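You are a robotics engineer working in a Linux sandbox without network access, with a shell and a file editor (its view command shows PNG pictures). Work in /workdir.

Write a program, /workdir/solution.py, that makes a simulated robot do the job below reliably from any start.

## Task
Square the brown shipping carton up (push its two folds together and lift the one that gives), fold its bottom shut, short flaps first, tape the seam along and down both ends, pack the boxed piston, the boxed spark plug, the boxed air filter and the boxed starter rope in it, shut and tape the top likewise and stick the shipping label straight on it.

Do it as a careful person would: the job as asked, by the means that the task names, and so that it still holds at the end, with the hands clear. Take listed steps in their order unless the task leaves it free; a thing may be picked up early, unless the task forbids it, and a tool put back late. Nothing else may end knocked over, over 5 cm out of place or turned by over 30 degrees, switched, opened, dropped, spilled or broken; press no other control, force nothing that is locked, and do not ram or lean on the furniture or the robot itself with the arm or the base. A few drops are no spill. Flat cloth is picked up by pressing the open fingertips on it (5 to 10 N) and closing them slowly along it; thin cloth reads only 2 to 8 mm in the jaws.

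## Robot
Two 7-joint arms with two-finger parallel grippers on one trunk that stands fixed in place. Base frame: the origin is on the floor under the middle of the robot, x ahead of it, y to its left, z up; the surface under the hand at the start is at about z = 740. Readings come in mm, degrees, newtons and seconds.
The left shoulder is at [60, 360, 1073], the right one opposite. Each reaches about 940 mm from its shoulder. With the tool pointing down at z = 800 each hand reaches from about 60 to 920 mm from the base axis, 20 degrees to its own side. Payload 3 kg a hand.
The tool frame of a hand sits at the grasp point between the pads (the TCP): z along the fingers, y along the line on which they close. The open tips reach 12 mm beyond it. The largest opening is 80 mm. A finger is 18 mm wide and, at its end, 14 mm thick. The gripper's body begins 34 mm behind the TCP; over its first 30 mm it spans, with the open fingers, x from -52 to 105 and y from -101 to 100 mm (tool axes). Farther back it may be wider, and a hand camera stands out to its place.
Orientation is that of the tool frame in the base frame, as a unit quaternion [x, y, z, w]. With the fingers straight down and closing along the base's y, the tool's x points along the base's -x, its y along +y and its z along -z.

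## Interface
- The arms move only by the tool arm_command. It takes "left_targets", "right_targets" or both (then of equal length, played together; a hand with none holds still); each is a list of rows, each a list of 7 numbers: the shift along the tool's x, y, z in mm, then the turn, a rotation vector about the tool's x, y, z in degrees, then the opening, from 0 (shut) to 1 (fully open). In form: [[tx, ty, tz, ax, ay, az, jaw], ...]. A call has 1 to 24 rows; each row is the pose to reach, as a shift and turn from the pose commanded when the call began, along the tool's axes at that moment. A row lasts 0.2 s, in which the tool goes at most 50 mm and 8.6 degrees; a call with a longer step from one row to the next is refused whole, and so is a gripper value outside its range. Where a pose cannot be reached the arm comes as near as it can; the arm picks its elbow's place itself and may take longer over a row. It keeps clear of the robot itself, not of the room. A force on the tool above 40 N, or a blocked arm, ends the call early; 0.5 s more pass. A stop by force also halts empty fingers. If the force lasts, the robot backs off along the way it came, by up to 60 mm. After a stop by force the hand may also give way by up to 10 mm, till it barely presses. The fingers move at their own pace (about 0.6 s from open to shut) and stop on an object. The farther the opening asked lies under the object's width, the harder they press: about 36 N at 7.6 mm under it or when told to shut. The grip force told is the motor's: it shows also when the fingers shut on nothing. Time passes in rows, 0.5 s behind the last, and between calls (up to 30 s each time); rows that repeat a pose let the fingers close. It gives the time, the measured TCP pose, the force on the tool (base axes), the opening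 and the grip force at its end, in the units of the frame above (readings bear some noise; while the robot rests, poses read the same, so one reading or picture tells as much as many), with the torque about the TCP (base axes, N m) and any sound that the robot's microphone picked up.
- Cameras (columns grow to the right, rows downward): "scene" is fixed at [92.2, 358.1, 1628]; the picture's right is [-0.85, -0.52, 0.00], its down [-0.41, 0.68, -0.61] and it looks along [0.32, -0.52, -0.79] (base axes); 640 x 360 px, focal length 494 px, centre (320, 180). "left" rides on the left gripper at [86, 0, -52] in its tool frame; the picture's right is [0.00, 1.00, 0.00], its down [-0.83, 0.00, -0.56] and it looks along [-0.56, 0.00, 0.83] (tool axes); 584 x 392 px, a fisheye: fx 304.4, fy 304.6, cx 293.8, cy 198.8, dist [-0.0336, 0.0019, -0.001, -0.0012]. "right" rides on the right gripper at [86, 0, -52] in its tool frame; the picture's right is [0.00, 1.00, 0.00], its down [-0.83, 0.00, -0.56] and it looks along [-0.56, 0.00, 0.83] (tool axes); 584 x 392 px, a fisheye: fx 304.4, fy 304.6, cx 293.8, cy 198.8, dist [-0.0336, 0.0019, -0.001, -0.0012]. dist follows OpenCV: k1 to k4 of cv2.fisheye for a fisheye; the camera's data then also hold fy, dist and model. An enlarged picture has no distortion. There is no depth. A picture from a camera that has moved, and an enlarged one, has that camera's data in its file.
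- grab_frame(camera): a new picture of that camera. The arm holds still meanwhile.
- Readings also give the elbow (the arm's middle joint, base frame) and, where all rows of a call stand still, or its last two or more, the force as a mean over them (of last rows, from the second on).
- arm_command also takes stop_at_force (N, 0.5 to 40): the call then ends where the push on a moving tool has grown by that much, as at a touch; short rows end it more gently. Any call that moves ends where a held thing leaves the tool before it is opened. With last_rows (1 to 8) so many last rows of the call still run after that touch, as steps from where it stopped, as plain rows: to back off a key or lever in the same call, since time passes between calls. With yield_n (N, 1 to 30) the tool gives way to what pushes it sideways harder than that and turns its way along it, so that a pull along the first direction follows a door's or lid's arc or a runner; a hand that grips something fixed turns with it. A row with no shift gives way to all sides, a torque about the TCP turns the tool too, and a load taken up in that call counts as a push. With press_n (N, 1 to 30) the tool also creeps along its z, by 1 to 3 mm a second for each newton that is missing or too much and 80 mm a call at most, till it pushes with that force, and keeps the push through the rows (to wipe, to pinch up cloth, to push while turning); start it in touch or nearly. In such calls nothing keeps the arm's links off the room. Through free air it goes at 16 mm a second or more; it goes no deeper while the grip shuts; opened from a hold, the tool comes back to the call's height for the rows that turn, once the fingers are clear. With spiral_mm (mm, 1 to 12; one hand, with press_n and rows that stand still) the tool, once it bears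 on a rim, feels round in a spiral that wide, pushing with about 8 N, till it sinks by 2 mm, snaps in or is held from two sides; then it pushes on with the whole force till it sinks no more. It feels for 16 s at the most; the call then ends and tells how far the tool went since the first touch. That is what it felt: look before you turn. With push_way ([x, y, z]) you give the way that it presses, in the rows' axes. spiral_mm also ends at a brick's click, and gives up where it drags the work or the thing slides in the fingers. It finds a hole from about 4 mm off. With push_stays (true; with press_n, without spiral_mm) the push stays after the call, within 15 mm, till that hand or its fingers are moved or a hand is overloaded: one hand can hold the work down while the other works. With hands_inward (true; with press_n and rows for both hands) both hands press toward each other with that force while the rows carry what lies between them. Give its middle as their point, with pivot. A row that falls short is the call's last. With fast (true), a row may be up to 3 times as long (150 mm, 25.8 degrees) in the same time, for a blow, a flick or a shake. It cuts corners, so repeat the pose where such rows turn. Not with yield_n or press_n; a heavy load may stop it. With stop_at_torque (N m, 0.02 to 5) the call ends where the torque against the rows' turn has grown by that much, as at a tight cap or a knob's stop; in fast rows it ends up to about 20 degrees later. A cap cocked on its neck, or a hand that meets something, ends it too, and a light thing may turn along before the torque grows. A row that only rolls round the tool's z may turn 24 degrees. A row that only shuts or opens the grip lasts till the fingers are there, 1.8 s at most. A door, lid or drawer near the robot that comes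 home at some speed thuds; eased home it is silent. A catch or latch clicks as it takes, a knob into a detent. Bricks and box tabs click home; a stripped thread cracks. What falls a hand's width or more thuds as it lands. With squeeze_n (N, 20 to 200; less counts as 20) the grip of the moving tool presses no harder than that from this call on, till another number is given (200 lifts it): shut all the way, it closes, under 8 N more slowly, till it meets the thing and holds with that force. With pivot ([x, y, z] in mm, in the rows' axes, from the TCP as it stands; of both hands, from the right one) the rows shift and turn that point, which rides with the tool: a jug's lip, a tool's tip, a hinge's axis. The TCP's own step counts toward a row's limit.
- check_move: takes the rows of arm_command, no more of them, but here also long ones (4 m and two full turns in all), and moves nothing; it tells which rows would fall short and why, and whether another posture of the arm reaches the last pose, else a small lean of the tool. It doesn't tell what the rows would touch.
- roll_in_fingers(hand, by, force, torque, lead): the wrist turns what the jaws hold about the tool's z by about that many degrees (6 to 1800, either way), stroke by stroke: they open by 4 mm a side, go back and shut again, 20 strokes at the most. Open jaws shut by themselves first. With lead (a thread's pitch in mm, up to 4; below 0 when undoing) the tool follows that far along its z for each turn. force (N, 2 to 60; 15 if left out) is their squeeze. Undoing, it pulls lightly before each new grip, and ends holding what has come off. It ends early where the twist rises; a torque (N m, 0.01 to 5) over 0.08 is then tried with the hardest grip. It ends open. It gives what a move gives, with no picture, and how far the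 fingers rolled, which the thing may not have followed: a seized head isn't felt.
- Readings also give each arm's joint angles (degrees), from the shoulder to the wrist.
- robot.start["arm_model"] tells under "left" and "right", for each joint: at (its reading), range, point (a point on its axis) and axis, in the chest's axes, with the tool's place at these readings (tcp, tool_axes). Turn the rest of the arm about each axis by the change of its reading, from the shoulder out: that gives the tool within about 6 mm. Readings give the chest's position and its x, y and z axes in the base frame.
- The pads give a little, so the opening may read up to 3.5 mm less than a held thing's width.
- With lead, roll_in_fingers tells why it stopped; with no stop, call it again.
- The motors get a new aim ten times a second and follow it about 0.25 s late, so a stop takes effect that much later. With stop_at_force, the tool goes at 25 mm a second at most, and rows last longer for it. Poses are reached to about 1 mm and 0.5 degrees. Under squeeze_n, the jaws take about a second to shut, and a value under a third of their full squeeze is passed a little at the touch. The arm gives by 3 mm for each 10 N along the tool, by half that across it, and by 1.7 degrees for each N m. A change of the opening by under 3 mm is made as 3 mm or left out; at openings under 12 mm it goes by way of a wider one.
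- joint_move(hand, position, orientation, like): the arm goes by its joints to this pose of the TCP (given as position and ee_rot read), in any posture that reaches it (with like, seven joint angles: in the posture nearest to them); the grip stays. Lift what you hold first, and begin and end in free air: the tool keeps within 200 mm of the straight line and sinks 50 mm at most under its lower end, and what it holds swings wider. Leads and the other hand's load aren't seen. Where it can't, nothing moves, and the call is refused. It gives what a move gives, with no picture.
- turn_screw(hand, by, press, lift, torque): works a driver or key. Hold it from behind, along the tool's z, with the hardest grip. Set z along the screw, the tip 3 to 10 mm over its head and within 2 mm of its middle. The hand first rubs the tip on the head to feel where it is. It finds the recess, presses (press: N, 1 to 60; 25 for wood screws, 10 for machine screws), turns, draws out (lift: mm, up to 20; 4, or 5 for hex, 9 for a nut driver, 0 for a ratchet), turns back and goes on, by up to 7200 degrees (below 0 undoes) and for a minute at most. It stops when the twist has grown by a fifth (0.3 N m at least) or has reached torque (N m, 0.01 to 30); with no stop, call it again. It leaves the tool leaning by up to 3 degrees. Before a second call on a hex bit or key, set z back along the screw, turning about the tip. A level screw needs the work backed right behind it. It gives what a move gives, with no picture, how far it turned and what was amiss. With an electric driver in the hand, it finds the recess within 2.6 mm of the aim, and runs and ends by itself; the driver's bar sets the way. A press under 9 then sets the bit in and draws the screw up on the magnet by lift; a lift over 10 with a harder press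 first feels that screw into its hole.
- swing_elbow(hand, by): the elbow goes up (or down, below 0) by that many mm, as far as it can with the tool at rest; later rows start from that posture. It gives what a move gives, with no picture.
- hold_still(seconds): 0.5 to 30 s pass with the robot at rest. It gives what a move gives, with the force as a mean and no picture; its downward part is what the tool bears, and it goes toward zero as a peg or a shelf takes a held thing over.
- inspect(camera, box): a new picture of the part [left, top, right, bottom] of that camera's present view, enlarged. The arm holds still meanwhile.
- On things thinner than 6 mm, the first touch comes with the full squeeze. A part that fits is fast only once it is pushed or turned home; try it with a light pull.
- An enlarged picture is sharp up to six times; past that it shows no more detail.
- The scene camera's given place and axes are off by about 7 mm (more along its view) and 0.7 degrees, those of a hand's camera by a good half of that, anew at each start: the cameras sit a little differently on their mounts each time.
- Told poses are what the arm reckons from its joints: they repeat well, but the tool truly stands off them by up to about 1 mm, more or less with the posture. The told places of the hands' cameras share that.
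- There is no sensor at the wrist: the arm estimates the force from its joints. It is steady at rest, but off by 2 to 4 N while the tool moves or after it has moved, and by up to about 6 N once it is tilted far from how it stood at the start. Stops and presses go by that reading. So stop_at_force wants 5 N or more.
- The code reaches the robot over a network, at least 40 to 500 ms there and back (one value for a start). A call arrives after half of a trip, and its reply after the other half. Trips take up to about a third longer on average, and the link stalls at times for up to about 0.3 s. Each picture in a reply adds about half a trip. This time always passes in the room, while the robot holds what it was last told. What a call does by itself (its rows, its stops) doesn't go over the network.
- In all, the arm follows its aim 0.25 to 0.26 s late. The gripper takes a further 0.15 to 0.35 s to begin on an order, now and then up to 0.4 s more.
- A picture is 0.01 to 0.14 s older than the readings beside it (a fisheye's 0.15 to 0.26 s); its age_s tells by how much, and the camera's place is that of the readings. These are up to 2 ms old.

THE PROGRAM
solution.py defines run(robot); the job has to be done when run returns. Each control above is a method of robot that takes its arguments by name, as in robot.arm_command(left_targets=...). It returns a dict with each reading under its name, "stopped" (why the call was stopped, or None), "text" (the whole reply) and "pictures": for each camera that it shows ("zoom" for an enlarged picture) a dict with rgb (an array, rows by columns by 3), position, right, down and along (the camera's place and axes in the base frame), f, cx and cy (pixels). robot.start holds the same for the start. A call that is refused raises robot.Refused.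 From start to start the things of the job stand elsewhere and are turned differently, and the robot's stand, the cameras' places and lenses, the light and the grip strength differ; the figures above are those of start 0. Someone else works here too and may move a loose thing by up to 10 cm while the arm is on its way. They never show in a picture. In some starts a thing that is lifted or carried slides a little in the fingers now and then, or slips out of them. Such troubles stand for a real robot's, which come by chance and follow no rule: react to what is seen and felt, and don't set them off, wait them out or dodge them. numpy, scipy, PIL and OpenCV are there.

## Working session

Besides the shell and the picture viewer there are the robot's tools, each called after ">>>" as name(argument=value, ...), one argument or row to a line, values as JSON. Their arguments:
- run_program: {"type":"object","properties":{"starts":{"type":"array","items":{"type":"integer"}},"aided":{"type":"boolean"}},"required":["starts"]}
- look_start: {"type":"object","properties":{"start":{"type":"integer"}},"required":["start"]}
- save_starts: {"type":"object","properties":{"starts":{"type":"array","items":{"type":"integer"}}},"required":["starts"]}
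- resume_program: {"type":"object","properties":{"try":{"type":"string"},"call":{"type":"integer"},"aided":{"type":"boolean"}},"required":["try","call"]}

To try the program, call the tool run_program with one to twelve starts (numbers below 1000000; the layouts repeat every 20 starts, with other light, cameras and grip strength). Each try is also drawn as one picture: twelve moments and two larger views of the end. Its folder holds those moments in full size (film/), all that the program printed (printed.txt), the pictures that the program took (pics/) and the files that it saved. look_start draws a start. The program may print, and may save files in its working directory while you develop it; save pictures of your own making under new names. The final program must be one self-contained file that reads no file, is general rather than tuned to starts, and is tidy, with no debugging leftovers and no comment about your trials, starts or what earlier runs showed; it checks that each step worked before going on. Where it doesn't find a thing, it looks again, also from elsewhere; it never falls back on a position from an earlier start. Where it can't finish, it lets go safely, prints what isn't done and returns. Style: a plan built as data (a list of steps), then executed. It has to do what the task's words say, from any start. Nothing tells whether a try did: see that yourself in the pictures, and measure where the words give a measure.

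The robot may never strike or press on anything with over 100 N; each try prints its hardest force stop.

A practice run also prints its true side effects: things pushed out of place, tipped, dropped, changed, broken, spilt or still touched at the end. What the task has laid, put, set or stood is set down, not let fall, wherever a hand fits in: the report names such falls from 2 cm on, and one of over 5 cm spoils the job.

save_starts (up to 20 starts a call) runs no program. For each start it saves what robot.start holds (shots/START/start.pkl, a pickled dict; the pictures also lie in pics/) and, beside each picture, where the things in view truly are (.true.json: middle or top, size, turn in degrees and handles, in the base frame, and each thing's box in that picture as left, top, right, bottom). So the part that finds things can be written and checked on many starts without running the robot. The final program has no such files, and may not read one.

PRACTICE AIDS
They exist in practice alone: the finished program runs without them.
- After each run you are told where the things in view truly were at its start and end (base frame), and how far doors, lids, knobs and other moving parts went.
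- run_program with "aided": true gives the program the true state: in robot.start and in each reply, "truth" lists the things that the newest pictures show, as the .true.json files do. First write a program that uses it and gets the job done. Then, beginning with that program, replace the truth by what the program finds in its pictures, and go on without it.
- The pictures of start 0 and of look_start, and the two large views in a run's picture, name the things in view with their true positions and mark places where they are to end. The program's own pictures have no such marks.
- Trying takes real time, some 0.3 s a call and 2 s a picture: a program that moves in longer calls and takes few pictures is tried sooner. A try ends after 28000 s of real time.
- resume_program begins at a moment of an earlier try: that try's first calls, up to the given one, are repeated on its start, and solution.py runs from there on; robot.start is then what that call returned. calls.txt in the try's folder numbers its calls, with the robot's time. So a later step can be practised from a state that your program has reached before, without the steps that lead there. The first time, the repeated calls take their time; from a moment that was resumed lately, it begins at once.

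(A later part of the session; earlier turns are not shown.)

```bash
cd /workdir; cat src/skills.py
```

```text
# ---------------------------------------------------------------- poses of the hands

ALOFT = 1270.0                          # the tape gun swings clear of the carton at this height
CARRY = 1060.0                          # a box carried at this height clears the standing flaps
SQUARE_YAW = 266.0                      # the flat carton's heading at which both arms squeeze best
LEG = 48.0                              # how far the tape runs down an end wall
HANDLE_END = -92.0                      # from the gun's usual grip
LABEL_OFFSET = -43.0                    # from the seam to the label's middle
GUN_GRIP = tool_axes(vec(sin(26), 0, -cos(26)), X)      # so that the handle rests against the hand
GUN_RODS = [(vec(-105, 0, 0), vec(0, 0, 0), 16, 4), (vec(40, 5, 0), vec(170, -25, 0), 26, 5), (vec(48, 48, 0), vec(95, 48, 0), 28, 2)]
PARTS = {'tape gun': [(vec(-52, 0, 0), vec(130, 22, 28)), (vec(150, -15, 0), vec(80, 60, 52)),
                      *[(HUB, vec(a, b, 52)) for a, b in ((108, 40), (80, 80), (40, 108))]],
         'label': [(-FEEDER[2] / 2 * Z, LABEL + FEEDER[2] * Z), (vec(0, 26, -FEEDER[2] / 2), FEEDER)]}
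RISING = [(2, 0, 3, 22, 12, 0), (7, 0, 3, 22, 12, 0), (12, 0, 3, 18, 12, 0), (20, 8, 3, 12, 14, 0), (30, 20, 3, 10, 18, 0),
          (45, 48, 3, 8, 24, 0), (60, 85, 14, 6, 30, 0), (75, 120, 28, 4, 38, 0), (84, 135, 34, 2, 44, 3), (90, 135, 34, 0, 46, 6)]


def way_up(side, pose):
    """Out of a wall's way: up, then on up to where the arm is at ease while the hand rights itself."""
    lean = level(-pose.R[:, 2], 0)
    righted = Rotation.align_vectors([-Z], [pose.R[:, 2]])[0].as_matrix() @ pose.R
    return [pose.by(60 * Z + 25 * lean), Pose(at_ease(side, pose.p + 90 * lean, HIGH), righted, pose.jaw)]


def on_folds(fold, along, angle, slide, left_tilt, squeeze, right_tilt, press):
    """The hands on the two folds of the lying tube, opened to this angle and slid along from where its low fold was."""
    low, inset = fold + slide * along, squeeze / 2 - BOARD * sin(angle)
    left = on_wall(low + inset * along + (2 * TIP_X * sin(left_tilt) - .5) * Z, -along, Z, left_tilt, 36)
    high = low + (LENGTH - inset + WIDTH * cos(angle)) * along + (WIDTH * sin(angle) + BOARD - press) * Z
    right = on_wall(high, along, Z, -right_tilt, 36)
    return left, right.by(8.4 * right.R[:, 2])


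def squeezing(tube):
    """How the hands raise the lying tube: their poses by its angle, and the pairs to go through, the first still off the folds."""
    angle = min(90 + tube.skew, 80)
    stages = [[np.interp(angle, *np.array(RISING).T[[0, i]]) for i in range(6)]] + [stage for stage in RISING if stage[0] > angle + 1]
    pair = partial(on_folds, level(tube.c - ((LENGTH + WIDTH * cos(angle)) / 2 + stages[0][1]) * tube.along, TABLE + BOARD), tube.along)
    return pair, [pair(*stages[0][:3], -20, *stages[0][4:])] + [pair(*stage) for stage in stages]


class Clasp(namedtuple('Clasp', 'back up lead jaw')):
    """Both hands on the end walls: the fingers lie `back` and `up` from the walls' middle, and the hands are rolled by `lead`."""

    def poses(self, c, yaw, roll, tilt, squeeze=12):
        along = heading(yaw)
        middle = c + turn(along, -roll) @ (self.back * heading(yaw + 90) + self.up * Z)
        return [on_wall(middle + k * (LENGTH / 2 + BOARD - squeeze / 2) * along, k * along, turn(along, -roll - self.lead) @ Z, tilt, self.jaw)
                for k in (-1, 1)]


STANDING_UP, TURNING_OVER = Clasp(-28, 35, 10, 14), Clasp(0, -18, 0, 36)


class Flap(namedtuple('Flap', 'hinge inward R')):
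    """A point of a flap's hinge, the way it folds, and how the hand is turned that works on it."""

    @classmethod
    def of(cls, carton, index):
        k, R = (1, -1, -1, 1)[index], tool_axes(-Z, -carton.across)
        if index > 1:
            return cls(carton.c + k * WIDTH / 2 * carton.across + WALL / 2 * Z, -k * carton.across, R)
        hinge = carton.c + k * LENGTH / 2 * carton.along + 23 * heading(carton.yaw + 90 + carton.skew) + (WALL / 2 - 4) * Z
        return cls(hinge, -k * carton.along, R)

    def point(self, angle, reach, off):
        return self.hinge + reach * (Z * cos(angle) + self.inward * sin(angle)) + off * (Z * sin(angle) - self.inward * cos(angle))

    def on_edge(self, angle, lift=0):
        edge = self.point(angle, FLAP, BOARD / 2) + BOARD / 2 * sin(angle) * Z
        return Pose(edge - 7 * self.inward * sin(angle) ** 8 + (TIP + lift) * Z, self.R, 0)

    def leading(self, angle, reach=48, off=0):
        return Pose(self.point(angle, reach, BOARD + off) - self.inward * (28 + TIP_Y * np.clip((95 - angle) / 10, 0, 1)) + TIP * Z, self.R, 56)

    def pinched(self, jaw):
        return Pose(self.hinge + self.inward * (jaw / 2 - BOARD) + (TIP - 41) * Z, self.R, jaw)


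def rolling(carton, along, height, lean=0):
    """The right hand's pose for the roller's axis that far along the seam and over it; lean tips the handle ahead."""
    nose, trail = -(Z * cos(lean) + carton.along * sin(lean)), Z * sin(lean) - carton.along * cos(lean)
    axes = np.column_stack([nose, trail, np.cross(nose, trail)])
    return Pose(carton.top + along * carton.along + height * Z - axes @ ROLLER, axes @ GUN_GRIP, 0)


def gun_way(gun):
    """The right hand's way down to the gun, kept off the shoulder. An upturned gun is taken by its handle's end, so that it hangs."""
    nose = heading(gun.yaw)
    grip = Pose(gun.c + HANDLE_END * nose - 11 * Z, tool_axes(-Z, nose), 46) if gun.lean else Pose(gun.c, gun.axes @ GUN_GRIP, 46)
    reach = level(grip.p - SHOULDER['right'], 0)
    out = unit(reach) * max(0, 440 - np.linalg.norm(reach))
    return [grip.by(out).at(ALOFT), grip.by(out + 130 * Z), grip.by(out / 3 + 70 * Z), grip.by(35 * Z), grip]


def laying_over(place):
    """The way on which the hanging gun is swung past the vertical and laid on its other side, its nose pointing ahead."""
    arc = [Pose(place + (HANDLE_END + 320 * (1 - cos(angle))) * X + 290 * sin(angle) * Z, turn(Y, -min(55, 1.2 * angle)) @ tool_axes(-Z, -X), 46)
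           for angle in (90, 75, 60, 45, 30, 15, 7, 0)]
    return [Pose(at_ease('right', place, ALOFT), arc[-1].R, 46), arc[0].by(60 * Z), *arc]


def gun_route(carton):
    """The poses through which the gun passes when it tapes."""
    roller, near = partial(rolling, carton), -carton.across
    return [roller(-115, 0).by(160 * near).at(ALOFT), roller(-175, 50).by(110 * near), roller(-160, -60), roller(-130, 18), roller(-100, 12),
            roller(0, 12, 10), roller(112, 12, 10), roller(112, 12, 63), roller(135, -66, 63), roller(140, -66, 34), roller(200, 60, 25)]


def pressing(point, back, jaw):
    """The edges of both fingertips on a level face, the hand leaning toward `back`."""
    R = tool_axes(-Z * cos(25) - back * sin(25), back)
    return Pose(point - R @ vec(TIP_X, 0, TIP), R, jaw)


def straddling(carton, angle, lift=0, reach=74):
    """One finger on each long flap, near its edge, where the flaps stand at this angle."""
    apart = WIDTH / 2 - reach * sin(angle - 6) + BOARD * cos(angle)
    height = reach * cos(angle) + BOARD * (sin(angle) - 1) + lift
    point = carton.top + 75 * carton.along - 3 * cos(angle) * carton.across + height * Z
    return pressing(point, heading(carton.yaw - 148), min(80, 2 * apart / cos(32)))


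def beside_seam(carton, lift):
    return pressing(carton.top + 15 * carton.along - 64 * carton.across + lift * Z, -carton.across, 30)


def pinching(bend, forward, tilt, jaw=0, back=0):
    """The left hand on the label's end, which rises by tilt from where it bends."""
    R = tool_axes(forward * cos(tilt) - Z * sin(tilt), np.cross(forward, Z))
    tips = bend - (22 + back) * R[:, 2]
    R = turn(Z * cos(tilt) + forward * sin(tilt), 20) @ R
    return Pose(tips - TIP * R[:, 2], R, jaw)


Grip = namedtuple('Grip', 'merit pose width hang')


def grips(box, obstacles):
    """The grips across a box that clear its neighbours, rolled if need be; the box then hangs that far below the TCP."""
    for quarter, roll in product(range(4), (0, -6, 6, -12, 12, -17, 17)):
        length, width = box.size[[quarter % 2, 1 - quarter % 2]]
        toward, jaw = heading(box.yaw + 90 * quarter), width + 22
        point = box.c + np.clip(49 - length / 2, 0, length / 2 - 11) * toward
        height = max(box.size[2] - 6, 29, TIP + 5 + (jaw / 2 + TIP_Y) * abs(sin(roll)))
        pose = Pose(level(point, TABLE + height), turn(toward, roll) @ tool_axes(-Z, toward), jaw)
        room = clearance(obstacles, hand_points(pose))
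        if jaw < 84 and room > 6:
            yield Grip(min(room, 20) / 4 - abs(roll) / 4, pose, width, height - width / 2 * abs(sin(roll)))


def way_down(grip):
    """The left hand's way to a grip, from where the arm is at ease."""
    top = Pose(at_ease('left', grip.p, HIGH), tool_axes(-Z, level(grip.R[:, 0], 0)), grip.jaw)
    return [top, grip.by(120 * Z), grip.by(70 * Z), grip.by(35 * Z), grip]


def shut(poses):
    return [pose.opened(0) for pose in poses]


# ---------------------------------------------------------------- the job

class Job:
    """The steps of the job and their checks; each raises Trouble if it finds something amiss."""

    def __init__(self, robot):
        self.hands = Hands(robot)
        self.eyes = Eyes(robot, self.hands)
        self.edge = self.berth = None
        self.carton = Carton(vec(500, -180, TABLE), 280)
        self.things = {}                # what lies on the table, by name
        self.held = {}                  # for a hand that holds something: its name and the way down to where it belongs
        self.lost = {}                  # where the things belong that have slipped out of a hand
        self.stacks = {-1: 0, 1: 0}     # heights of the near and the far stack in the carton
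        self.sight = (None, None)       # the finder and the hands' state of the last look at the carton

    # ------------------------------------------------------------ small moves and looks

    def lift(self, side):
        self.hands.go(side, self.hands.aim[side].at(max(HIGH, self.hands.aim[side].p[2])), speed=35, loose=side not in self.held)

    def park(self, side):
        if max(self.hands.aim[side].gap(PARKED[side])) > 5:
            self.hands.ready(side, [PARKED[side]])

    def approach(self, pairs):
        """Brings both hands to just above the first of these pairs of poses, ready to follow them."""
        self.park('left')
        left, right = ([*way_up(side, path[0])[::-1], *path, *way_up(side, path[-1])] for side, path in zip(SIDES, zip(*pairs)))
        self.hands.ready('left', left, self.hands.ready('right', right))
        self.hands.both((left[1], right[1]), speed=35)

    def withdraw(self, *sides):
        self.hands.move(speed=30, loose=True, **{side: way_up(side, self.hands.aim[side]) for side in sides})

    def grasp(self, side, way, name, finder, width):
        """Goes down the way, sees from above the grip that the thing is still there, takes it and goes up again."""
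        hands, thing, (*descent, close, grip) = self.hands, self.things[name], way
        hands.go(side, *descent, speed=35)
        hands.trim(side)
        view = self.eyes.view(side)
        sightings = (finder([view.from_nearer(by)], thing, 20) for by in (0, 5, -5, 10, -10))
        require(any(seen and np.linalg.norm(seen.c - thing.c) < 14 and abs(wrap(seen.yaw - thing.yaw)) < 8 for seen in sightings),
                f'the {name} is no longer where it was')
        hands.go(side, close, speed=15)
        hands.go(side, grip, touch=8)
        require(hands.pose(side).p[2] < grip.p[2] + 5, f'something is in the way to the {name}')
        hands.set_jaw(side, 0, 6)
        self.held[side] = name, way
        hands.go(side, close.opened(0), speed=7)
        require(abs(hands.pose(side).jaw - width) < 6, f'the {name} is not in the hand')
        hands.go(side, *shut(descent[::-1]), speed=25)

    def put_back(self, side):
        """Sets what the hand holds down where it belongs."""
        hands, (_, way) = self.hands, self.held[side]
        pose, top = hands.aim[side], way[0].p[2]
        hands.go(side, pose.at(min(pose.p[2] + 100, top)), pose._replace(p=at_ease(side, pose.p, top)), speed=25)
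        hands.ready(side, shut(way))
        hands.go(side, *shut(way[1:-1]), speed=25)
        hands.go(side, way[-1].opened(0).by(-3 * Z), touch=6)
        hands.set_jaw(side, way[-1].jaw)
        self.release(side)
        hands.go(side, way[-2], speed=12, loose=True)
        hands.go(side, *way[-3:0:-1], way[0].at(HIGH), speed=35)

    def release(self, side):
        self.held.pop(side, None)
        self.hands.arms[side].load = []

    def feel_for_loss(self, side):
        """If the fingers have shut on nothing, what they held is to be sought below them."""
        if side in self.held:
            self.hands.set_jaw(side, 0)
            pose, name = self.hands.pose(side), self.held[side][0]
            if pose.jaw < 10:
                thing = self.things[name]
                self.lost.setdefault(name, thing)
                self.things[name] = thing._replace(c=level(pose.p, thing.c[2]))
                self.release(side)

    def back_off(self, side):
        hands, pose = self.hands, self.hands.aim[side]
        if pose.p[2] < HIGH - 5:
            loose = pose if side in self.held else pose.opened(min(80, pose.jaw + 20))
            hands.go(side, *[loose] * 3, loose.by(20 * self.carton.outward(pose.p) + 10 * Z), speed=8, loose=True)
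            hands.go(side, hands.aim[side].at(max(1000, pose.p[2] + 30)), speed=15, loose=True)
            if side not in self.held:
                self.withdraw(side)

    def retire(self, side):
        (self.put_back if side in self.held else self.park)(side)

    def let_go(self):
        """Backs both hands out of whatever they were at, the empty one first, and puts back what they hold."""
        for move, side in product((self.feel_for_loss, self.back_off, self.retire), sorted(SIDES, key=self.held.__contains__)):
            try:
                move(side)
            except (Trouble, self.hands.robot.Refused) as trouble:
                print(f'The {side} hand is hindered: {trouble}.')

    def see_carton(self, finder, z=TABLE):
        if self.sight[0] is not finder or self.sight[1] is not self.hands.reply:
            self.park('left')
            self.carton = self.eyes.find('carton', 'right', finder, self.carton._replace(c=level(self.carton.c, z)), height=1300)
            self.sight = (finder, self.hands.reply)
        return self.carton

    def see(self, name, side, finder):
        self.park(SIDES[side == 'left'])
        self.things[name] = self.eyes.find(name, side, finder, self.things[name])
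        return self.things[name]

    def clutter(self, but=None):
        return [part for name, thing in self.things.items() if name != but
                for part in ([thing.part(*part) for part in PARTS[name]] if name in PARTS else [thing])]

    # ------------------------------------------------------------ surveying
< truncated lines 280-454 >
...peed=30)

    def fold(self, z, index):
        carton = self.see_carton(find_carton, z)
        flap, angle = Flap.of(carton, index), (*carton.flaps, 0)[index]
        self.carton = carton._replace(flaps=(*carton.flaps[:index], 60))
        first, last = flap.on_edge(angle) if angle < 30 else flap.leading(35), flap.pinched(40) if index < 2 else flap.on_edge(90)
        self.hands.ready('right', [first.at(HIGH), first, flap.on_edge(80), last, last.at(HIGH)])
        if angle < 30:
            self.tip_flap(flap, angle, 80 if index < 2 else 91)
        if index < 2:
            self.crease_flap(flap)
        self.lift('right')

    def check_folded(self, z, index):
        angle = (*self.see_carton(find_carton, z).flaps, 0)[index]
        require(angle > (70 if index < 2 else 30), f'the flap stands at {angle:.0f} degrees')

    # ------------------------------------------------------------ packing

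    def see_boxes(self, name):
        """Looks at this box and its neighbours; returns what is around it."""
        self.see(name, 'left', partial(find_box, name))
        for other in BOXES.keys() & self.things.keys() - {name}:
            self.things[other] = find_box(other, [self.eyes.views['left']], self.things[other], 20) or self.things[other]
        return [*self.clutter(but=name), self.carton.box]

    def draw_clear(self, name, obstacles):
        """Drags a box under the shut fingertips to where the hand has room to take it."""
        hands, box = self.hands, self.things[name]

        def merit(way):
            goal = box._replace(c=box.c + way)
            free = min(clearance(obstacles, box.points() + k * way) for k in (.3, .6, 1))
            best = max((grip.merit for grip in grips(goal, obstacles)), default=-9)
            return best - max(0, 8 - free, self.edge + 60 - goal.c[0]) - np.linalg.norm(way) / 25

        way = max((length * heading(yaw) for length in (25, 45, 70) for yaw in range(0, 360, 30)), key=merit)
        tops = [Pose(box.c + (box.size[2] / 2 + TIP) * Z, tool_axes(-Z, heading(yaw)), 0) for yaw in range(90, 271, 15)]
        top = max(tops, key=lambda pose: min(20, *(clearance(obstacles, hand_points(pose.by(k * way))) for k in (0, 1))))
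        hands.ready('left', [*way_down(top), top.by(way)])
        hands.go('left', top.by(120 * Z), top.by(20 * Z), speed=30)
        require(hands.go('left', top.by(-8 * Z), touch=6), f'the fingers missed the {name}')
        self.things[name] = box._replace(c=box.c + way)
        hands.shift('left', way - 2 * Z, speed=5)
        hands.shift('left', 25 * Z, speed=8)
        self.lift('left')

    def best_grip(self, name, obstacles, final):
        """The grip on a box with most room around the hand, most ease for the arm and least turning to the final pose."""
        options = [grip._replace(merit=grip.merit - grip.pose.gap(final)[1] / 200) for grip in grips(self.things[name], obstacles)]
        require(options, 'there is no room for the hand')
        best = Grip(-np.inf, None, 0, 0)
        for grip in sorted(options, key=lambda grip: -grip.merit):
            if grip.merit > best.merit:
                ease = self.hands.arms['left'].best_posture(way_down(grip.pose), self.hands.joints('left'))[1]
                best = max(best, grip._replace(merit=grip.merit - max(0, 8 - ease)), key=lambda grip: grip.merit)
        return best

    def pack(self, name):
        """Sets a box on the lower of two stacks in the carton's middle, where the short flaps pass them."""
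        hands, carton = self.hands, self.see_carton(find_carton, UPRIGHT)
        obstacles = self.see_boxes(name)
        if not any(grips(self.things[name], obstacles)):
            self.draw_clear(name, obstacles)
            obstacles = self.see_boxes(name)
        side = min(self.stacks, key=self.stacks.get)
        floor = Pose(level(carton.c + 28 * side * carton.across, TABLE + BOARD + self.stacks[side]), tool_axes(-Z, -side * carton.across), 0)
        _, grip, width, hang = self.best_grip(name, obstacles, floor)
        way, place = way_down(grip), floor.by(hang * Z)
        hands.ready('left', way)
        self.grasp('left', way, name, partial(find_box, name), width)
        hands.ready('left', [place.at(CARRY), place])
        hands.go('left', place.by(175 * Z), speed=20)
        hands.trim('left')
        hands.go('left', place.by(110 * Z), speed=8)
        hands.go('left', place.by(35 * Z), speed=12)
        hands.go('left', place.at(max(place.p[2] - 3, TABLE + 35)), touch=6)
        require(abs(hands.pose('left').jaw - width) < 6, f'the {name} is no longer in the hand')
        hands.set_jaw('left', width + 18)
        self.release('left')
        self.stacks[side] += self.things.pop(name).size[2]
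        hands.shift('left', 30 * Z, speed=8)
        hands.go('left', hands.aim['left'].at(CARRY), speed=20)
        self.lift('left')

    def check_packed(self, name):
        """Sees the box in the carton, unless the hand has felt it come to rest there."""
        carton = self.see_carton(find_carton, UPRIGHT)
        require(name not in self.things or shows_inside(self.eyes.views['right'], carton, name), f'the {name} is not in the carton')
        self.things.pop(name, None)

    # ------------------------------------------------------------ taping

    def take_gun(self, gun, route):
        """Takes the gun in a posture from which the arm can go on along the route."""
        hands, way = self.hands, gun_way(gun)
        require(clearance([self.carton.box, self.things['leaflet']], hand_points(way[-1])) > 5, 'there is no room to take the tape gun')
        postures = hands.arms['right'].best_posture(route, hands.joints('right'))[0]
        require(postures is not None, 'the tape gun cannot be brought there')
        hands.ready('right', [*way, *way[::-1]], like=postures[0])
        self.grasp('right', way, 'tape gun', find_gun, HANDLE_WIDTH)
        hands.arms['right'].load = [(a @ GUN_GRIP, b @ GUN_GRIP, radius, n) for a, b, radius, n in GUN_RODS]

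    def return_gun(self):
        """Brings a gun that has slipped out of the hand back to its place; if it lies upturned, it is first turned over aside."""
        for _ in range(2 if 'tape gun' in self.lost else 0):
            gun, home = self.see('tape gun', 'right', find_gun), self.lost['tape gun']
            goal = home._replace(c=vec(self.edge + 150, -600, home.c[2]), yaw=0) if gun.lean else home
            way = laying_over(goal.c) if gun.lean else gun_way(goal)
            self.take_gun(gun, way)
            self.held['right'] = 'tape gun', way
            self.put_back('right')
            self.things['tape gun'] = goal
            if not gun.lean:
                del self.lost['tape gun']
                break

    def check_gun_back(self):
        require('tape gun' not in self.lost, 'the tape gun is not in its place')

    def hold_shut(self, carton, route):
        """Brings the gun to the seam's first end and presses the long flaps down with the left hand."""
        hands, near = self.hands, -carton.across
        postures = hands.ready('right', route)
        hands.go('right', *route[1:3], speed=20)
        above, flat, aside = straddling(carton, 35, 25), straddling(carton, 90), beside_seam(carton, 0)
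        hands.ready('left', [above.by(200 * near + 60 * Z), above, flat, flat, aside, aside], postures[[2, 2, 2, 4, 4, 5]])
        hands.go('left', above, speed=30)
        hands.trim('left')
        hands.go('left', *[straddling(carton, angle) for angle in (35, *range(42, 91, 6))], speed=4)
        hands.go('left', flat.by(-14 * Z), speed=2)
        require(-11 < hands.pose('left').p[2] - flat.p[2] < 4, 'the long flaps are not held flat')

    def bear(self, pose, normal, force, unloaded):
        """Eases the roller onto a face till it bears on it with this force; returns the shift that took."""
        hands, arm = self.hands, pose.R @ GUN_GRIP.T @ ROLLER / 1000
        compliance, weights = .25 + 18 * np.sum(np.cross(arm, normal) ** 2), vec(1, 18)[:, None]
        wrenches = np.array([(weights * [axis, np.cross(arm, axis)]).ravel() for axis in np.eye(3)]).T
        shift = 0
        for _ in range(12):
            hands.go('right', pose.by(-shift * normal), speed=3)
            missing = force - normal @ np.linalg.lstsq(wrenches, (weights * (hands.wrench('right') - unloaded)).ravel())[0]
            if abs(missing) < force / 5:
                return -shift * normal
            shift += np.clip(missing * compliance, -3, 3)
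        raise Trouble('the roller does not meet the carton')

    def roll_tape(self, carton):
        """Rolls the tape up the first end, along the seam and down the other end, and cuts it.

        On the first end the long gun prises the grip open, which bears short presses better than a steady push.
        """
        hands, roller, along = self.hands, partial(rolling, carton), carton.along
        hands.go('right', roller(-155, -LEG), speed=10)
        hands.trim('right')
        off = self.bear(roller(-142, -LEG), -along, 3, hands.wrench('right'))
        hands.heard.clear()
        presses = [(depth, height) for height in np.linspace(-LEG, -5, 5) for depth in (-143, -131)]
        hands.go('right', *[roller(*at).by(off) for at in (*presses, (-131, 12), (-129, 19))], speed=6)
        require(hands.hears('rip'), 'the tape does not take on the carton')
        hands.go('right', roller(-114, 19), speed=4)
        off = self.bear(roller(-110, 13), Z, 9, hands.wrench('right')) + 4 * Z
        hands.go('right', roller(-100, 9).by(off), speed=4)
        require(hands.pose('right').jaw < HANDLE_WIDTH + 3, 'the roller is caught')
        hands.go('left', straddling(carton, 90, 25), beside_seam(carton, 25), beside_seam(carton, 6), speed=15, spin=6)
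        hands.go('left', beside_seam(carton, -14), speed=2)
        hands.go('right', roller(-40, 9, 10).by(off), roller(112, 9, 10).by(off), speed=8)
        hands.go('right', *[roller(112, 9 - lean / 40, lean).by(off) for lean in (25, 40, 52, 63)], speed=8, spin=2.5)
        hands.go('right', *[roller(*at, 63).by(off) for at in ((124, 7), (134, 5), (143, -1), (147, -19), (143, -19))], speed=4)
        hands.trim('right')
        unloaded = hands.wrench('right')
        off = self.bear(roller(139, -19, 63), along, 6, unloaded)
        off += self.bear(roller(139, -34, 63).by(off), along, 6, unloaded)
        hands.go('right', roller(139, -LEG, 63).by(off), speed=4)
        hands.heard.clear()
        for lean in (50, 44, 41, 38, 35, 32):
            hands.go('right', roller(128 + max(12, 26 * cos(lean) - 11 * sin(lean)), -LEG, lean).by(off), speed=3, spin=2)
            if hands.hears('snap'):
                break
        hands.go('right', roller(165, -LEG, lean), speed=5)
        hands.go('right', roller(200, 60, 25), speed=15)

    def tape(self, z):
        self.return_gun()
        carton = self.see_carton(find_folded_carton, z)
        gun, route = self.see('tape gun', 'right', find_gun), gun_route(carton)
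        require(not gun.lean, 'the tape gun lies upturned')
        self.take_gun(gun, route)
        self.hold_shut(carton, route)
        self.roll_tape(carton)
        self.withdraw('left')
        self.park('left')
        self.put_back('right')

    def check_taped(self, z):
        """Sees that the flaps stay shut, and that the tape runs along the seam and down both ends."""
        carton = self.see_carton(find_shut_carton, z)
        seam = taped_share(self.eyes.views['right'], carton.top - 110 * carton.along, 220 * carton.along, carton.across)
        require(seam > .8, 'the seam is not taped')
        for side, k in (('right', 1), ('left', -1)):
            end = carton.top + k * (LENGTH / 2 + BOARD) * carton.along
            self.park(SIDES[side == 'left'])
            view = self.eyes.look(side, at_ease(side, end + k * 250 * carton.along, HIGH + 20), end)
            require(taped_share(view, end - 10 * Z, -28 * Z, carton.across) > .6, f'the tape does not run down the {side} end')

    # ------------------------------------------------------------ label

    def lay_label(self):
        """Peels the label off its feeder and lays it on the near long flap, far end first."""
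        hands, carton = self.hands, self.see_carton(find_shut_carton, UPRIGHT)
        label = self.see('label', 'left', find_label)
        forward = heading(label.yaw + 90)
        pinch = pinching(label.c - 19 * forward, forward, 35, 56)
        before, off = pinch.by(-50 * forward), pinch.opened(0).by(200 * Z - 30 * forward)
        hands.ready('left', [before.by(200 * Z), before, pinch, off])
        hands.go('left', before, speed=25)
        hands.trim('left')
        hands.go('left', pinch, speed=8)
        hands.set_jaw('left', 0, 6)
        hands.go('left', pinch.opened(0).by(35 * Z - 15 * forward), speed=4, loose=True)
        hands.go('left', off, speed=20, loose=True)
        far_end = carton.top + LABEL_OFFSET * carton.across + LABEL[1] / 2 * carton.along

        def laying(slope, tilt, lift=0, jaw=0, back=0):
            return pinching(far_end + LABEL[1] * 2 / 3 * (Z * sin(slope) - carton.along * cos(slope)) + lift * Z, carton.along, tilt, jaw, back)

        hands.ready('left', [laying(47, 35, 90), laying(47, 35), laying(0, 58), laying(0, 58, 120)])
        hands.go('left', laying(47, 35, 10), speed=10, loose=True)
        hands.trim('left')
        hands.go('left', laying(47, 35, -1), laying(35, 41), laying(25, 47), laying(12, 54), laying(0, 58, 2.5), speed=4, loose=True)
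        hands.set_jaw('left', 16)
        hands.go('left', laying(0, 58, 2.5, 16, 30), speed=3, loose=True)
        hands.go('left', laying(0, 58, 120, 16, 30), speed=20)
        self.withdraw('left')

    def label_on_carton(self):
        carton = self.see_carton(find_shut_carton, UPRIGHT)
        label = find_label([self.eyes.views['right']], Thing(carton.top + LABEL_OFFSET * carton.across, carton.yaw + 90, LABEL), 35)
        require(label, 'the label is not on the carton')
        return label

    def press_label(self):
        hands, label = self.hands, self.label_on_carton()
        spots = [Pose(label.c + off * label.axes[:, 1] + TIP * Z, tool_axes(-Z, self.carton.along), 24) for off in (-38, 0, 38)]
        hands.ready('right', [spots[0].at(HIGH), *spots])
        for spot in spots:
            hands.go('right', spot.by(12 * Z), speed=30)
            require(hands.go('right', spot.by(-12 * Z), touch=10), 'the fingers do not meet the label')
            hands.go('right', *[hands.aim['right']] * 3, spot.by(12 * Z), speed=8)
        self.lift('right')

    def check_label(self):
        slant = wrap(self.label_on_carton().yaw - self.carton.yaw - 90)
        require(abs(slant) < 6, f'the label is {abs(slant):.0f} degrees askew')

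    def clear_hands(self):
        for side in SIDES:
            self.park(side)

    def check_clear(self):
        require(all(self.hands.pose(side).p[2] > HIGH - 20 for side in SIDES), 'a hand is not clear')
```

```bash
cd /workdir; sed -n 278,456p src/skills.py; cat src/plan.py
```

```text
    # ------------------------------------------------------------ surveying

    def survey(self):
        """Finds the table's edge and everything on the table."""
        eyes = self.eyes
        right, left = eyes.scan('right'), eyes.scan('left')
        edge = self.edge = find_table_edge([right[2], left[2]])
        searches = [('carton', 'right', right[2:3], find_tube, Carton(vec(edge + 170, -180, TABLE), 280), 240),
                    ('tape gun', 'right', right[3:], find_gun, Thing(vec(edge + 180, -500, TABLE + 29), 0, np.zeros(3)), 150),
                    ('label', 'left', left[2:], find_label, Thing(vec(edge + 330, 170, TABLE + FEEDER[2]), 270, LABEL), 300)]
        searches += [(name, 'left', left[::2], partial(find_box, name), Thing(vec(edge + 230, 170, TABLE), 0, size), 300)
                     for name, (size, *_) in BOXES.items()]
        searches += [('leaflet', 'right', right[:3], find_leaflet, Thing(vec(edge + 510, -220, TABLE + 133), 270, LEAFLET, -27), 240)]
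        for name, side, views, finder, guess, reach in searches:
            self.park(SIDES[side == 'left'])
            self.things[name] = finder(views, guess, reach) or eyes.find(name, side, finder, guess, reach)
        self.carton = self.things.pop('carton')
        for arm in self.hands.arms.values():
            arm.obstacles = [self.things['leaflet']]

    def check_found(self):
        require(self.things.keys() == {*BOXES, *PARTS, 'leaflet'}, 'not all things are found')

    def choose_berth(self):
        """Where the carton is worked on: within easy reach, and with room for the hands at both its ends."""
        x, y, yaw = (np.interp(self.edge, (230, 330, 430), values) for values in ((452, 498, 532), (-200, -200, -180), (250, 241, 236)))
        easiest, clutter = Carton(vec(x, y, UPRIGHT), yaw), self.clutter()

        def merit(place):
            hands = [hand_points(pose) for pose in TURNING_OVER.poses(place.c, place.yaw, 180, 118, -36)]
            room = min(clearance(clutter, np.vstack(hands)), clearance(clutter, place.box.points()) - 20)
            return min(room, 15) - np.linalg.norm(place.c - easiest.c) / 10

        self.berth = max((easiest._replace(c=easiest.c + vec(x, y, 0)) for x in (-15, 0, 15) for y in range(-45, 76, 15)), key=merit)

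    # ------------------------------------------------------------ squaring

    def room_for_squaring(self, flat):
        """The nearest place for the flat carton where the hands fit beside both folds."""
        clutter = self.clutter()
        points = np.vstack([thing.points() for thing in clutter])
        points = points[points[:, 2] < TABLE + 140]
        paths = zip(*squeezing(Carton(np.zeros(3), 0, -88))[1])
        hands = np.vstack([hand_points(pose) for path in paths for a, b in zip(path, path[1:]) for pose in [a, *a.toward(b, 2)][:2]])
        hands = np.unique(hands[hands[:, 2] < TABLE + FEEDER[2] + 10].round(), axis=0)
        untouched = min(5, flat.distances(points).min())

        def merit(goal):
            room = clearance(clutter, level(goal.c, 0) + hands @ goal.axes.T)
            way = [Thing(flat.c + k * (goal.c - flat.c), flat.yaw + k * (goal.yaw - flat.yaw), flat.size) for k in (.25, .5, .75, 1)]
            rubbing = max(untouched - min(step.distances(points).min() for step in way), self.edge + 90 - goal.c[0], 0)
            moved = np.linalg.norm(goal.c - flat.c) + 2 * abs(goal.yaw - flat.yaw)
            cramped = max(0, abs(goal.yaw - SQUARE_YAW) - (goal.c[0] - 320) / 20) + max(0, abs(goal.c[0] - 530) - 90) / 4
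            return min(room, 14) + 2 * min(room, 7) - 2 * rubbing - .04 * moved - 2 * (moved > 0) - 2 * cramped

        return max((Thing(flat.c + vec(x, y, 0), yaw, flat.size) for x in range(-90, 76, 15) for y in range(-75, 76, 15)
                    for yaw in (flat.yaw, *(SQUARE_YAW + np.arange(-12, 13, 6)))), key=merit)

    def make_room(self):
        """Slides the flat carton under the fingertips to where it can be squared."""
        hands, tube = self.hands, self.see_carton(find_tube)
        flat = Thing(level(tube.c, TABLE + 5), tube.yaw, vec(LENGTH + WIDTH, WALL + 2 * FLAP, 10))
        goal = self.room_for_squaring(flat)
        if tube.skew > -80 or np.allclose([*goal.c, goal.yaw], [*flat.c, flat.yaw]):
            return

        def pair(k, height):
            c, along = flat.c + k * (goal.c - flat.c), heading(flat.yaw + k * (goal.yaw - flat.yaw))
            return [Pose(level(c + off * along, TABLE + height + TIP), tool_axes(-Z, np.sign(off) * along), 36) for off in (-95, 135)]

        self.approach([pair(k, 10) for k in (0, .5, 1)])
        hands.both(pair(0, 40), speed=20)
        hands.both(pair(0, 16), speed=8)
        hands.both(pair(0, 5), speed=2)
        self.carton = tube._replace(c=goal.c, yaw=goal.yaw)
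        hands.both(*[pair(k, 5) for k in np.linspace(.2, 1, 5)], speed=6, spin=2)
        hands.both(pair(1, 20), speed=5)
        self.withdraw(*SIDES)

    def square_up(self):
        """Squeezes the folds together, lifts the one that gives and bends the tube past square, so that it stays."""
        self.make_room()
        hands, tube = self.hands, self.see_carton(find_tube)
        along, (pair, (wide, *rising)) = tube.along, squeezing(tube)

        def leaning(*angles, press=0):
            return [pair(angle, 135, 0, 0, 46, press)[1] for angle in angles]

        self.approach([wide, *rising])
        hands.both([pose.by(30 * Z) for pose in wide], speed=15)
        hands.both([pose.by(12 * Z) for pose in wide], speed=6)
        hands.both(wide, speed=4)
        hands.both(rising[0], speed=3)
        hands.both(rising[1], speed=2)
        self.carton = tube._replace(c=tube.c + 45 * along)
        hands.both(*rising[2:], speed=5, spin=2)
        hands.shift('left', -20 * along + 20 * Z, speed=5)
        self.withdraw('left')
        self.park('left')
        hands.go('right', *leaning(100, 110, 120, 128, press=6), speed=6)
        hands.go('right', *leaning(138, press=6), touch=10)
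        hands.go('right', *leaning(125, 112, 100), speed=8)
        hands.shift('right', 25 * along + 35 * Z, speed=6)
        hands.shift('right', 40 * along + 30 * Z, speed=15)
        self.withdraw('right')

    def check_square(self):
        require(abs(self.see_carton(find_tube).skew) < 20, 'the carton does not stay square')

    # ------------------------------------------------------------ carrying the carton

    def transport(self, clasp, stages):
        """Clasps the carton by its end walls, carries it through the stages (middle, yaw, roll, hands' tilt) and lets go."""
        hands = self.hands
        pairs = [clasp.poses(*stage) for stage in stages]
        wide, free = clasp.poses(*stages[0], -36), clasp.poses(*stages[-1], -36)
        self.approach([wide, *pairs, free])
        hands.both(wide, speed=15)
        unloaded = hands.force('left') - hands.force('right')
        hands.both(pairs[0], speed=4)
        require((unloaded - hands.force('left') + hands.force('right')) @ heading(stages[0][1]) > 10, 'the carton is not between the hands')
        try:
            hands.both(*pairs[1:-1], speed=14, spin=5)
        except Trouble:
            hands.both([hands.aim[side].at(TABLE + 35) for side in SIDES], touch=8)
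            raise
        self.carton = Carton(*stages[-1][:2])
        hands.both(pairs[-1], speed=4)
        hands.both(free, speed=6)
        self.withdraw(*SIDES)

    def stand_up(self):
        """Stands the tube on its top flaps at the berth."""
        self.choose_berth()
        tube, goal, yaw = self.see_carton(find_tube), level(self.berth.c, ON_FLAPS), self.berth.yaw
        self.transport(STANDING_UP, [(tube.c + lift * Z, tube.yaw, 0, 45) for lift in (0, 70)] + [
            (goal + lift * Z, yaw, roll, tilt) for lift, roll, tilt in ((55, 25, 55), (55, 60, 70), (35, 90, 82), (10, 90, 82), (-1, 90, 82))])

    def turn_upright(self):
        """Rolls the carton over, onto its taped bottom."""
        self.choose_berth()
        carton, goal, yaw = self.see_carton(find_shut_carton, ON_FLAPS), self.berth.c, self.berth.yaw
        if gapes(self.eyes.views['right'], carton):
            self.carton = Carton(level(carton.c, UPRIGHT), carton.yaw)
            return
        self.transport(TURNING_OVER, [(carton.c + lift * Z, carton.yaw, 0, 47) for lift in (0, 40)]
                       + [(level(goal, ON_FLAPS + 55), yaw, roll, 55 + roll / 3) for roll in range(0, 181, 30)]
                       + [(goal + lift * Z, yaw, 180, 118) for lift in (10, -1)])

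    def check_standing(self, z):
        require(abs(self.carton.c[2] - z) < 5, 'the carton has not been turned')
        carton = self.see_carton(find_carton, z)
        require(gapes(self.eyes.views['right'], carton), 'the carton is not open at the top')

    # ------------------------------------------------------------ flaps

    def tip_flap(self, flap, angle, final):
        """Sets the shut fingertips on the edge of a flap that stands at this angle, and leads it inward along its arc."""
        hands, on_edge = self.hands, flap.on_edge
        hands.go('right', on_edge(angle, 25), speed=35)
        hands.trim('right')
        hands.go('right', on_edge(angle, 5), speed=8)
        require(hands.go('right', on_edge(angle, -7), touch=5) or angle > 10, 'the fingers missed the edge of a flap')
        felt = np.clip(hands.aim['right'].p[2] - on_edge(angle).p[2], -3, 3)
        hands.go('right', *[on_edge(at, felt + lift) for at, lift in ((0, -4), (5, -5), (10, -5), (20, -3.5), (30, -1)) if at >= angle], speed=5)
        hands.go('right', *[on_edge(at) for at in np.linspace(40, final, 5)], speed=8)
        hands.go('right', *[on_edge(at, 5) for at in (70, 55, 40)], on_edge(40, 45), speed=18)

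    def crease_flap(self, flap):
        """Leads a half folded short flap into the carton and pinches it against its wall, so that it springs back to level."""
        hands, first, opened = self.hands, flap.leading(35, off=8), flap.pinched(56).by(-4 * flap.inward)
        hands.go('right', first.at(hands.aim['right'].p[2]), first, speed=20)
        hands.go('right', *[flap.leading(angle) for angle in (45, 60, 75, 85, 95, 110, 125)], flap.leading(138, 50), speed=7, loose=True)
        hands.go('right', *[flap.pinched(jaw) for jaw in (40, 40, 30, 30, 23, 23, 23)], speed=6, loose=True)
        hands.go('right', *[opened] * 3, opened.by(45 * Z), speed=12, loose=True)
        hands.shift('right', 110 * Z, speed=30)

    def fold(self, z, index):

# ---------------------------------------------------------------- the plan

Step = namedtuple('Step', 'name action check vital', defaults=[True])
ATTEMPTS = 4


def shutting(end, z):
    flaps = ('first short', 'second short', 'first long', 'second long')
    return [*[Step(f'fold the {flap} {end} flap', partial(Job.fold, z=z, index=index), partial(Job.check_folded, z=z, index=index))
              for index, flap in enumerate(flaps)],
            Step(f'tape the {end}', partial(Job.tape, z=z), partial(Job.check_taped, z=z)),
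            Step('have the tape gun back in its place', Job.return_gun, Job.check_gun_back, vital=False)]


PLAN = [
    Step('find the things', Job.survey, Job.check_found),
    Step('square the carton up', Job.square_up, Job.check_square),
    Step('stand the carton bottom up', Job.stand_up, partial(Job.check_standing, z=ON_FLAPS)),
    *shutting('bottom', ON_FLAPS),
    Step('turn the carton upright', Job.turn_upright, partial(Job.check_standing, z=UPRIGHT)),
    *[Step(f'pack the {name}', partial(Job.pack, name=name), partial(Job.check_packed, name=name)) for name in BOXES],
    *shutting('top', UPRIGHT),
    Step('lay the label on', Job.lay_label, Job.label_on_carton),
    Step('press the label down', Job.press_label, Job.check_label),
    Step('clear the hands', Job.clear_hands, Job.check_clear),
]


def succeeds(job, name, deed):
    try:
        deed(job)
    except (Trouble, job.hands.robot.Refused) as trouble:
        print(f'Trying to {name}: {trouble}.')
        job.let_go()
        return False
    return True


def carry_out(job, step):
    """Tries the step till its check passes."""
    for _ in range(ATTEMPTS):
        succeeds(job, step.name, step.action)
        if job.held:
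            break
        if succeeds(job, step.name, step.check):
            return True
    return False


def run(robot):
    job, undone = Job(robot), []
    for step in PLAN:
        if job.held or any(earlier.vital for earlier in undone) or not carry_out(job, step):
            undone.append(step)
    print('Not done: ' + '; '.join(step.name for step in undone) + '.' if undone else 'The carton is packed, taped and labelled.')
```

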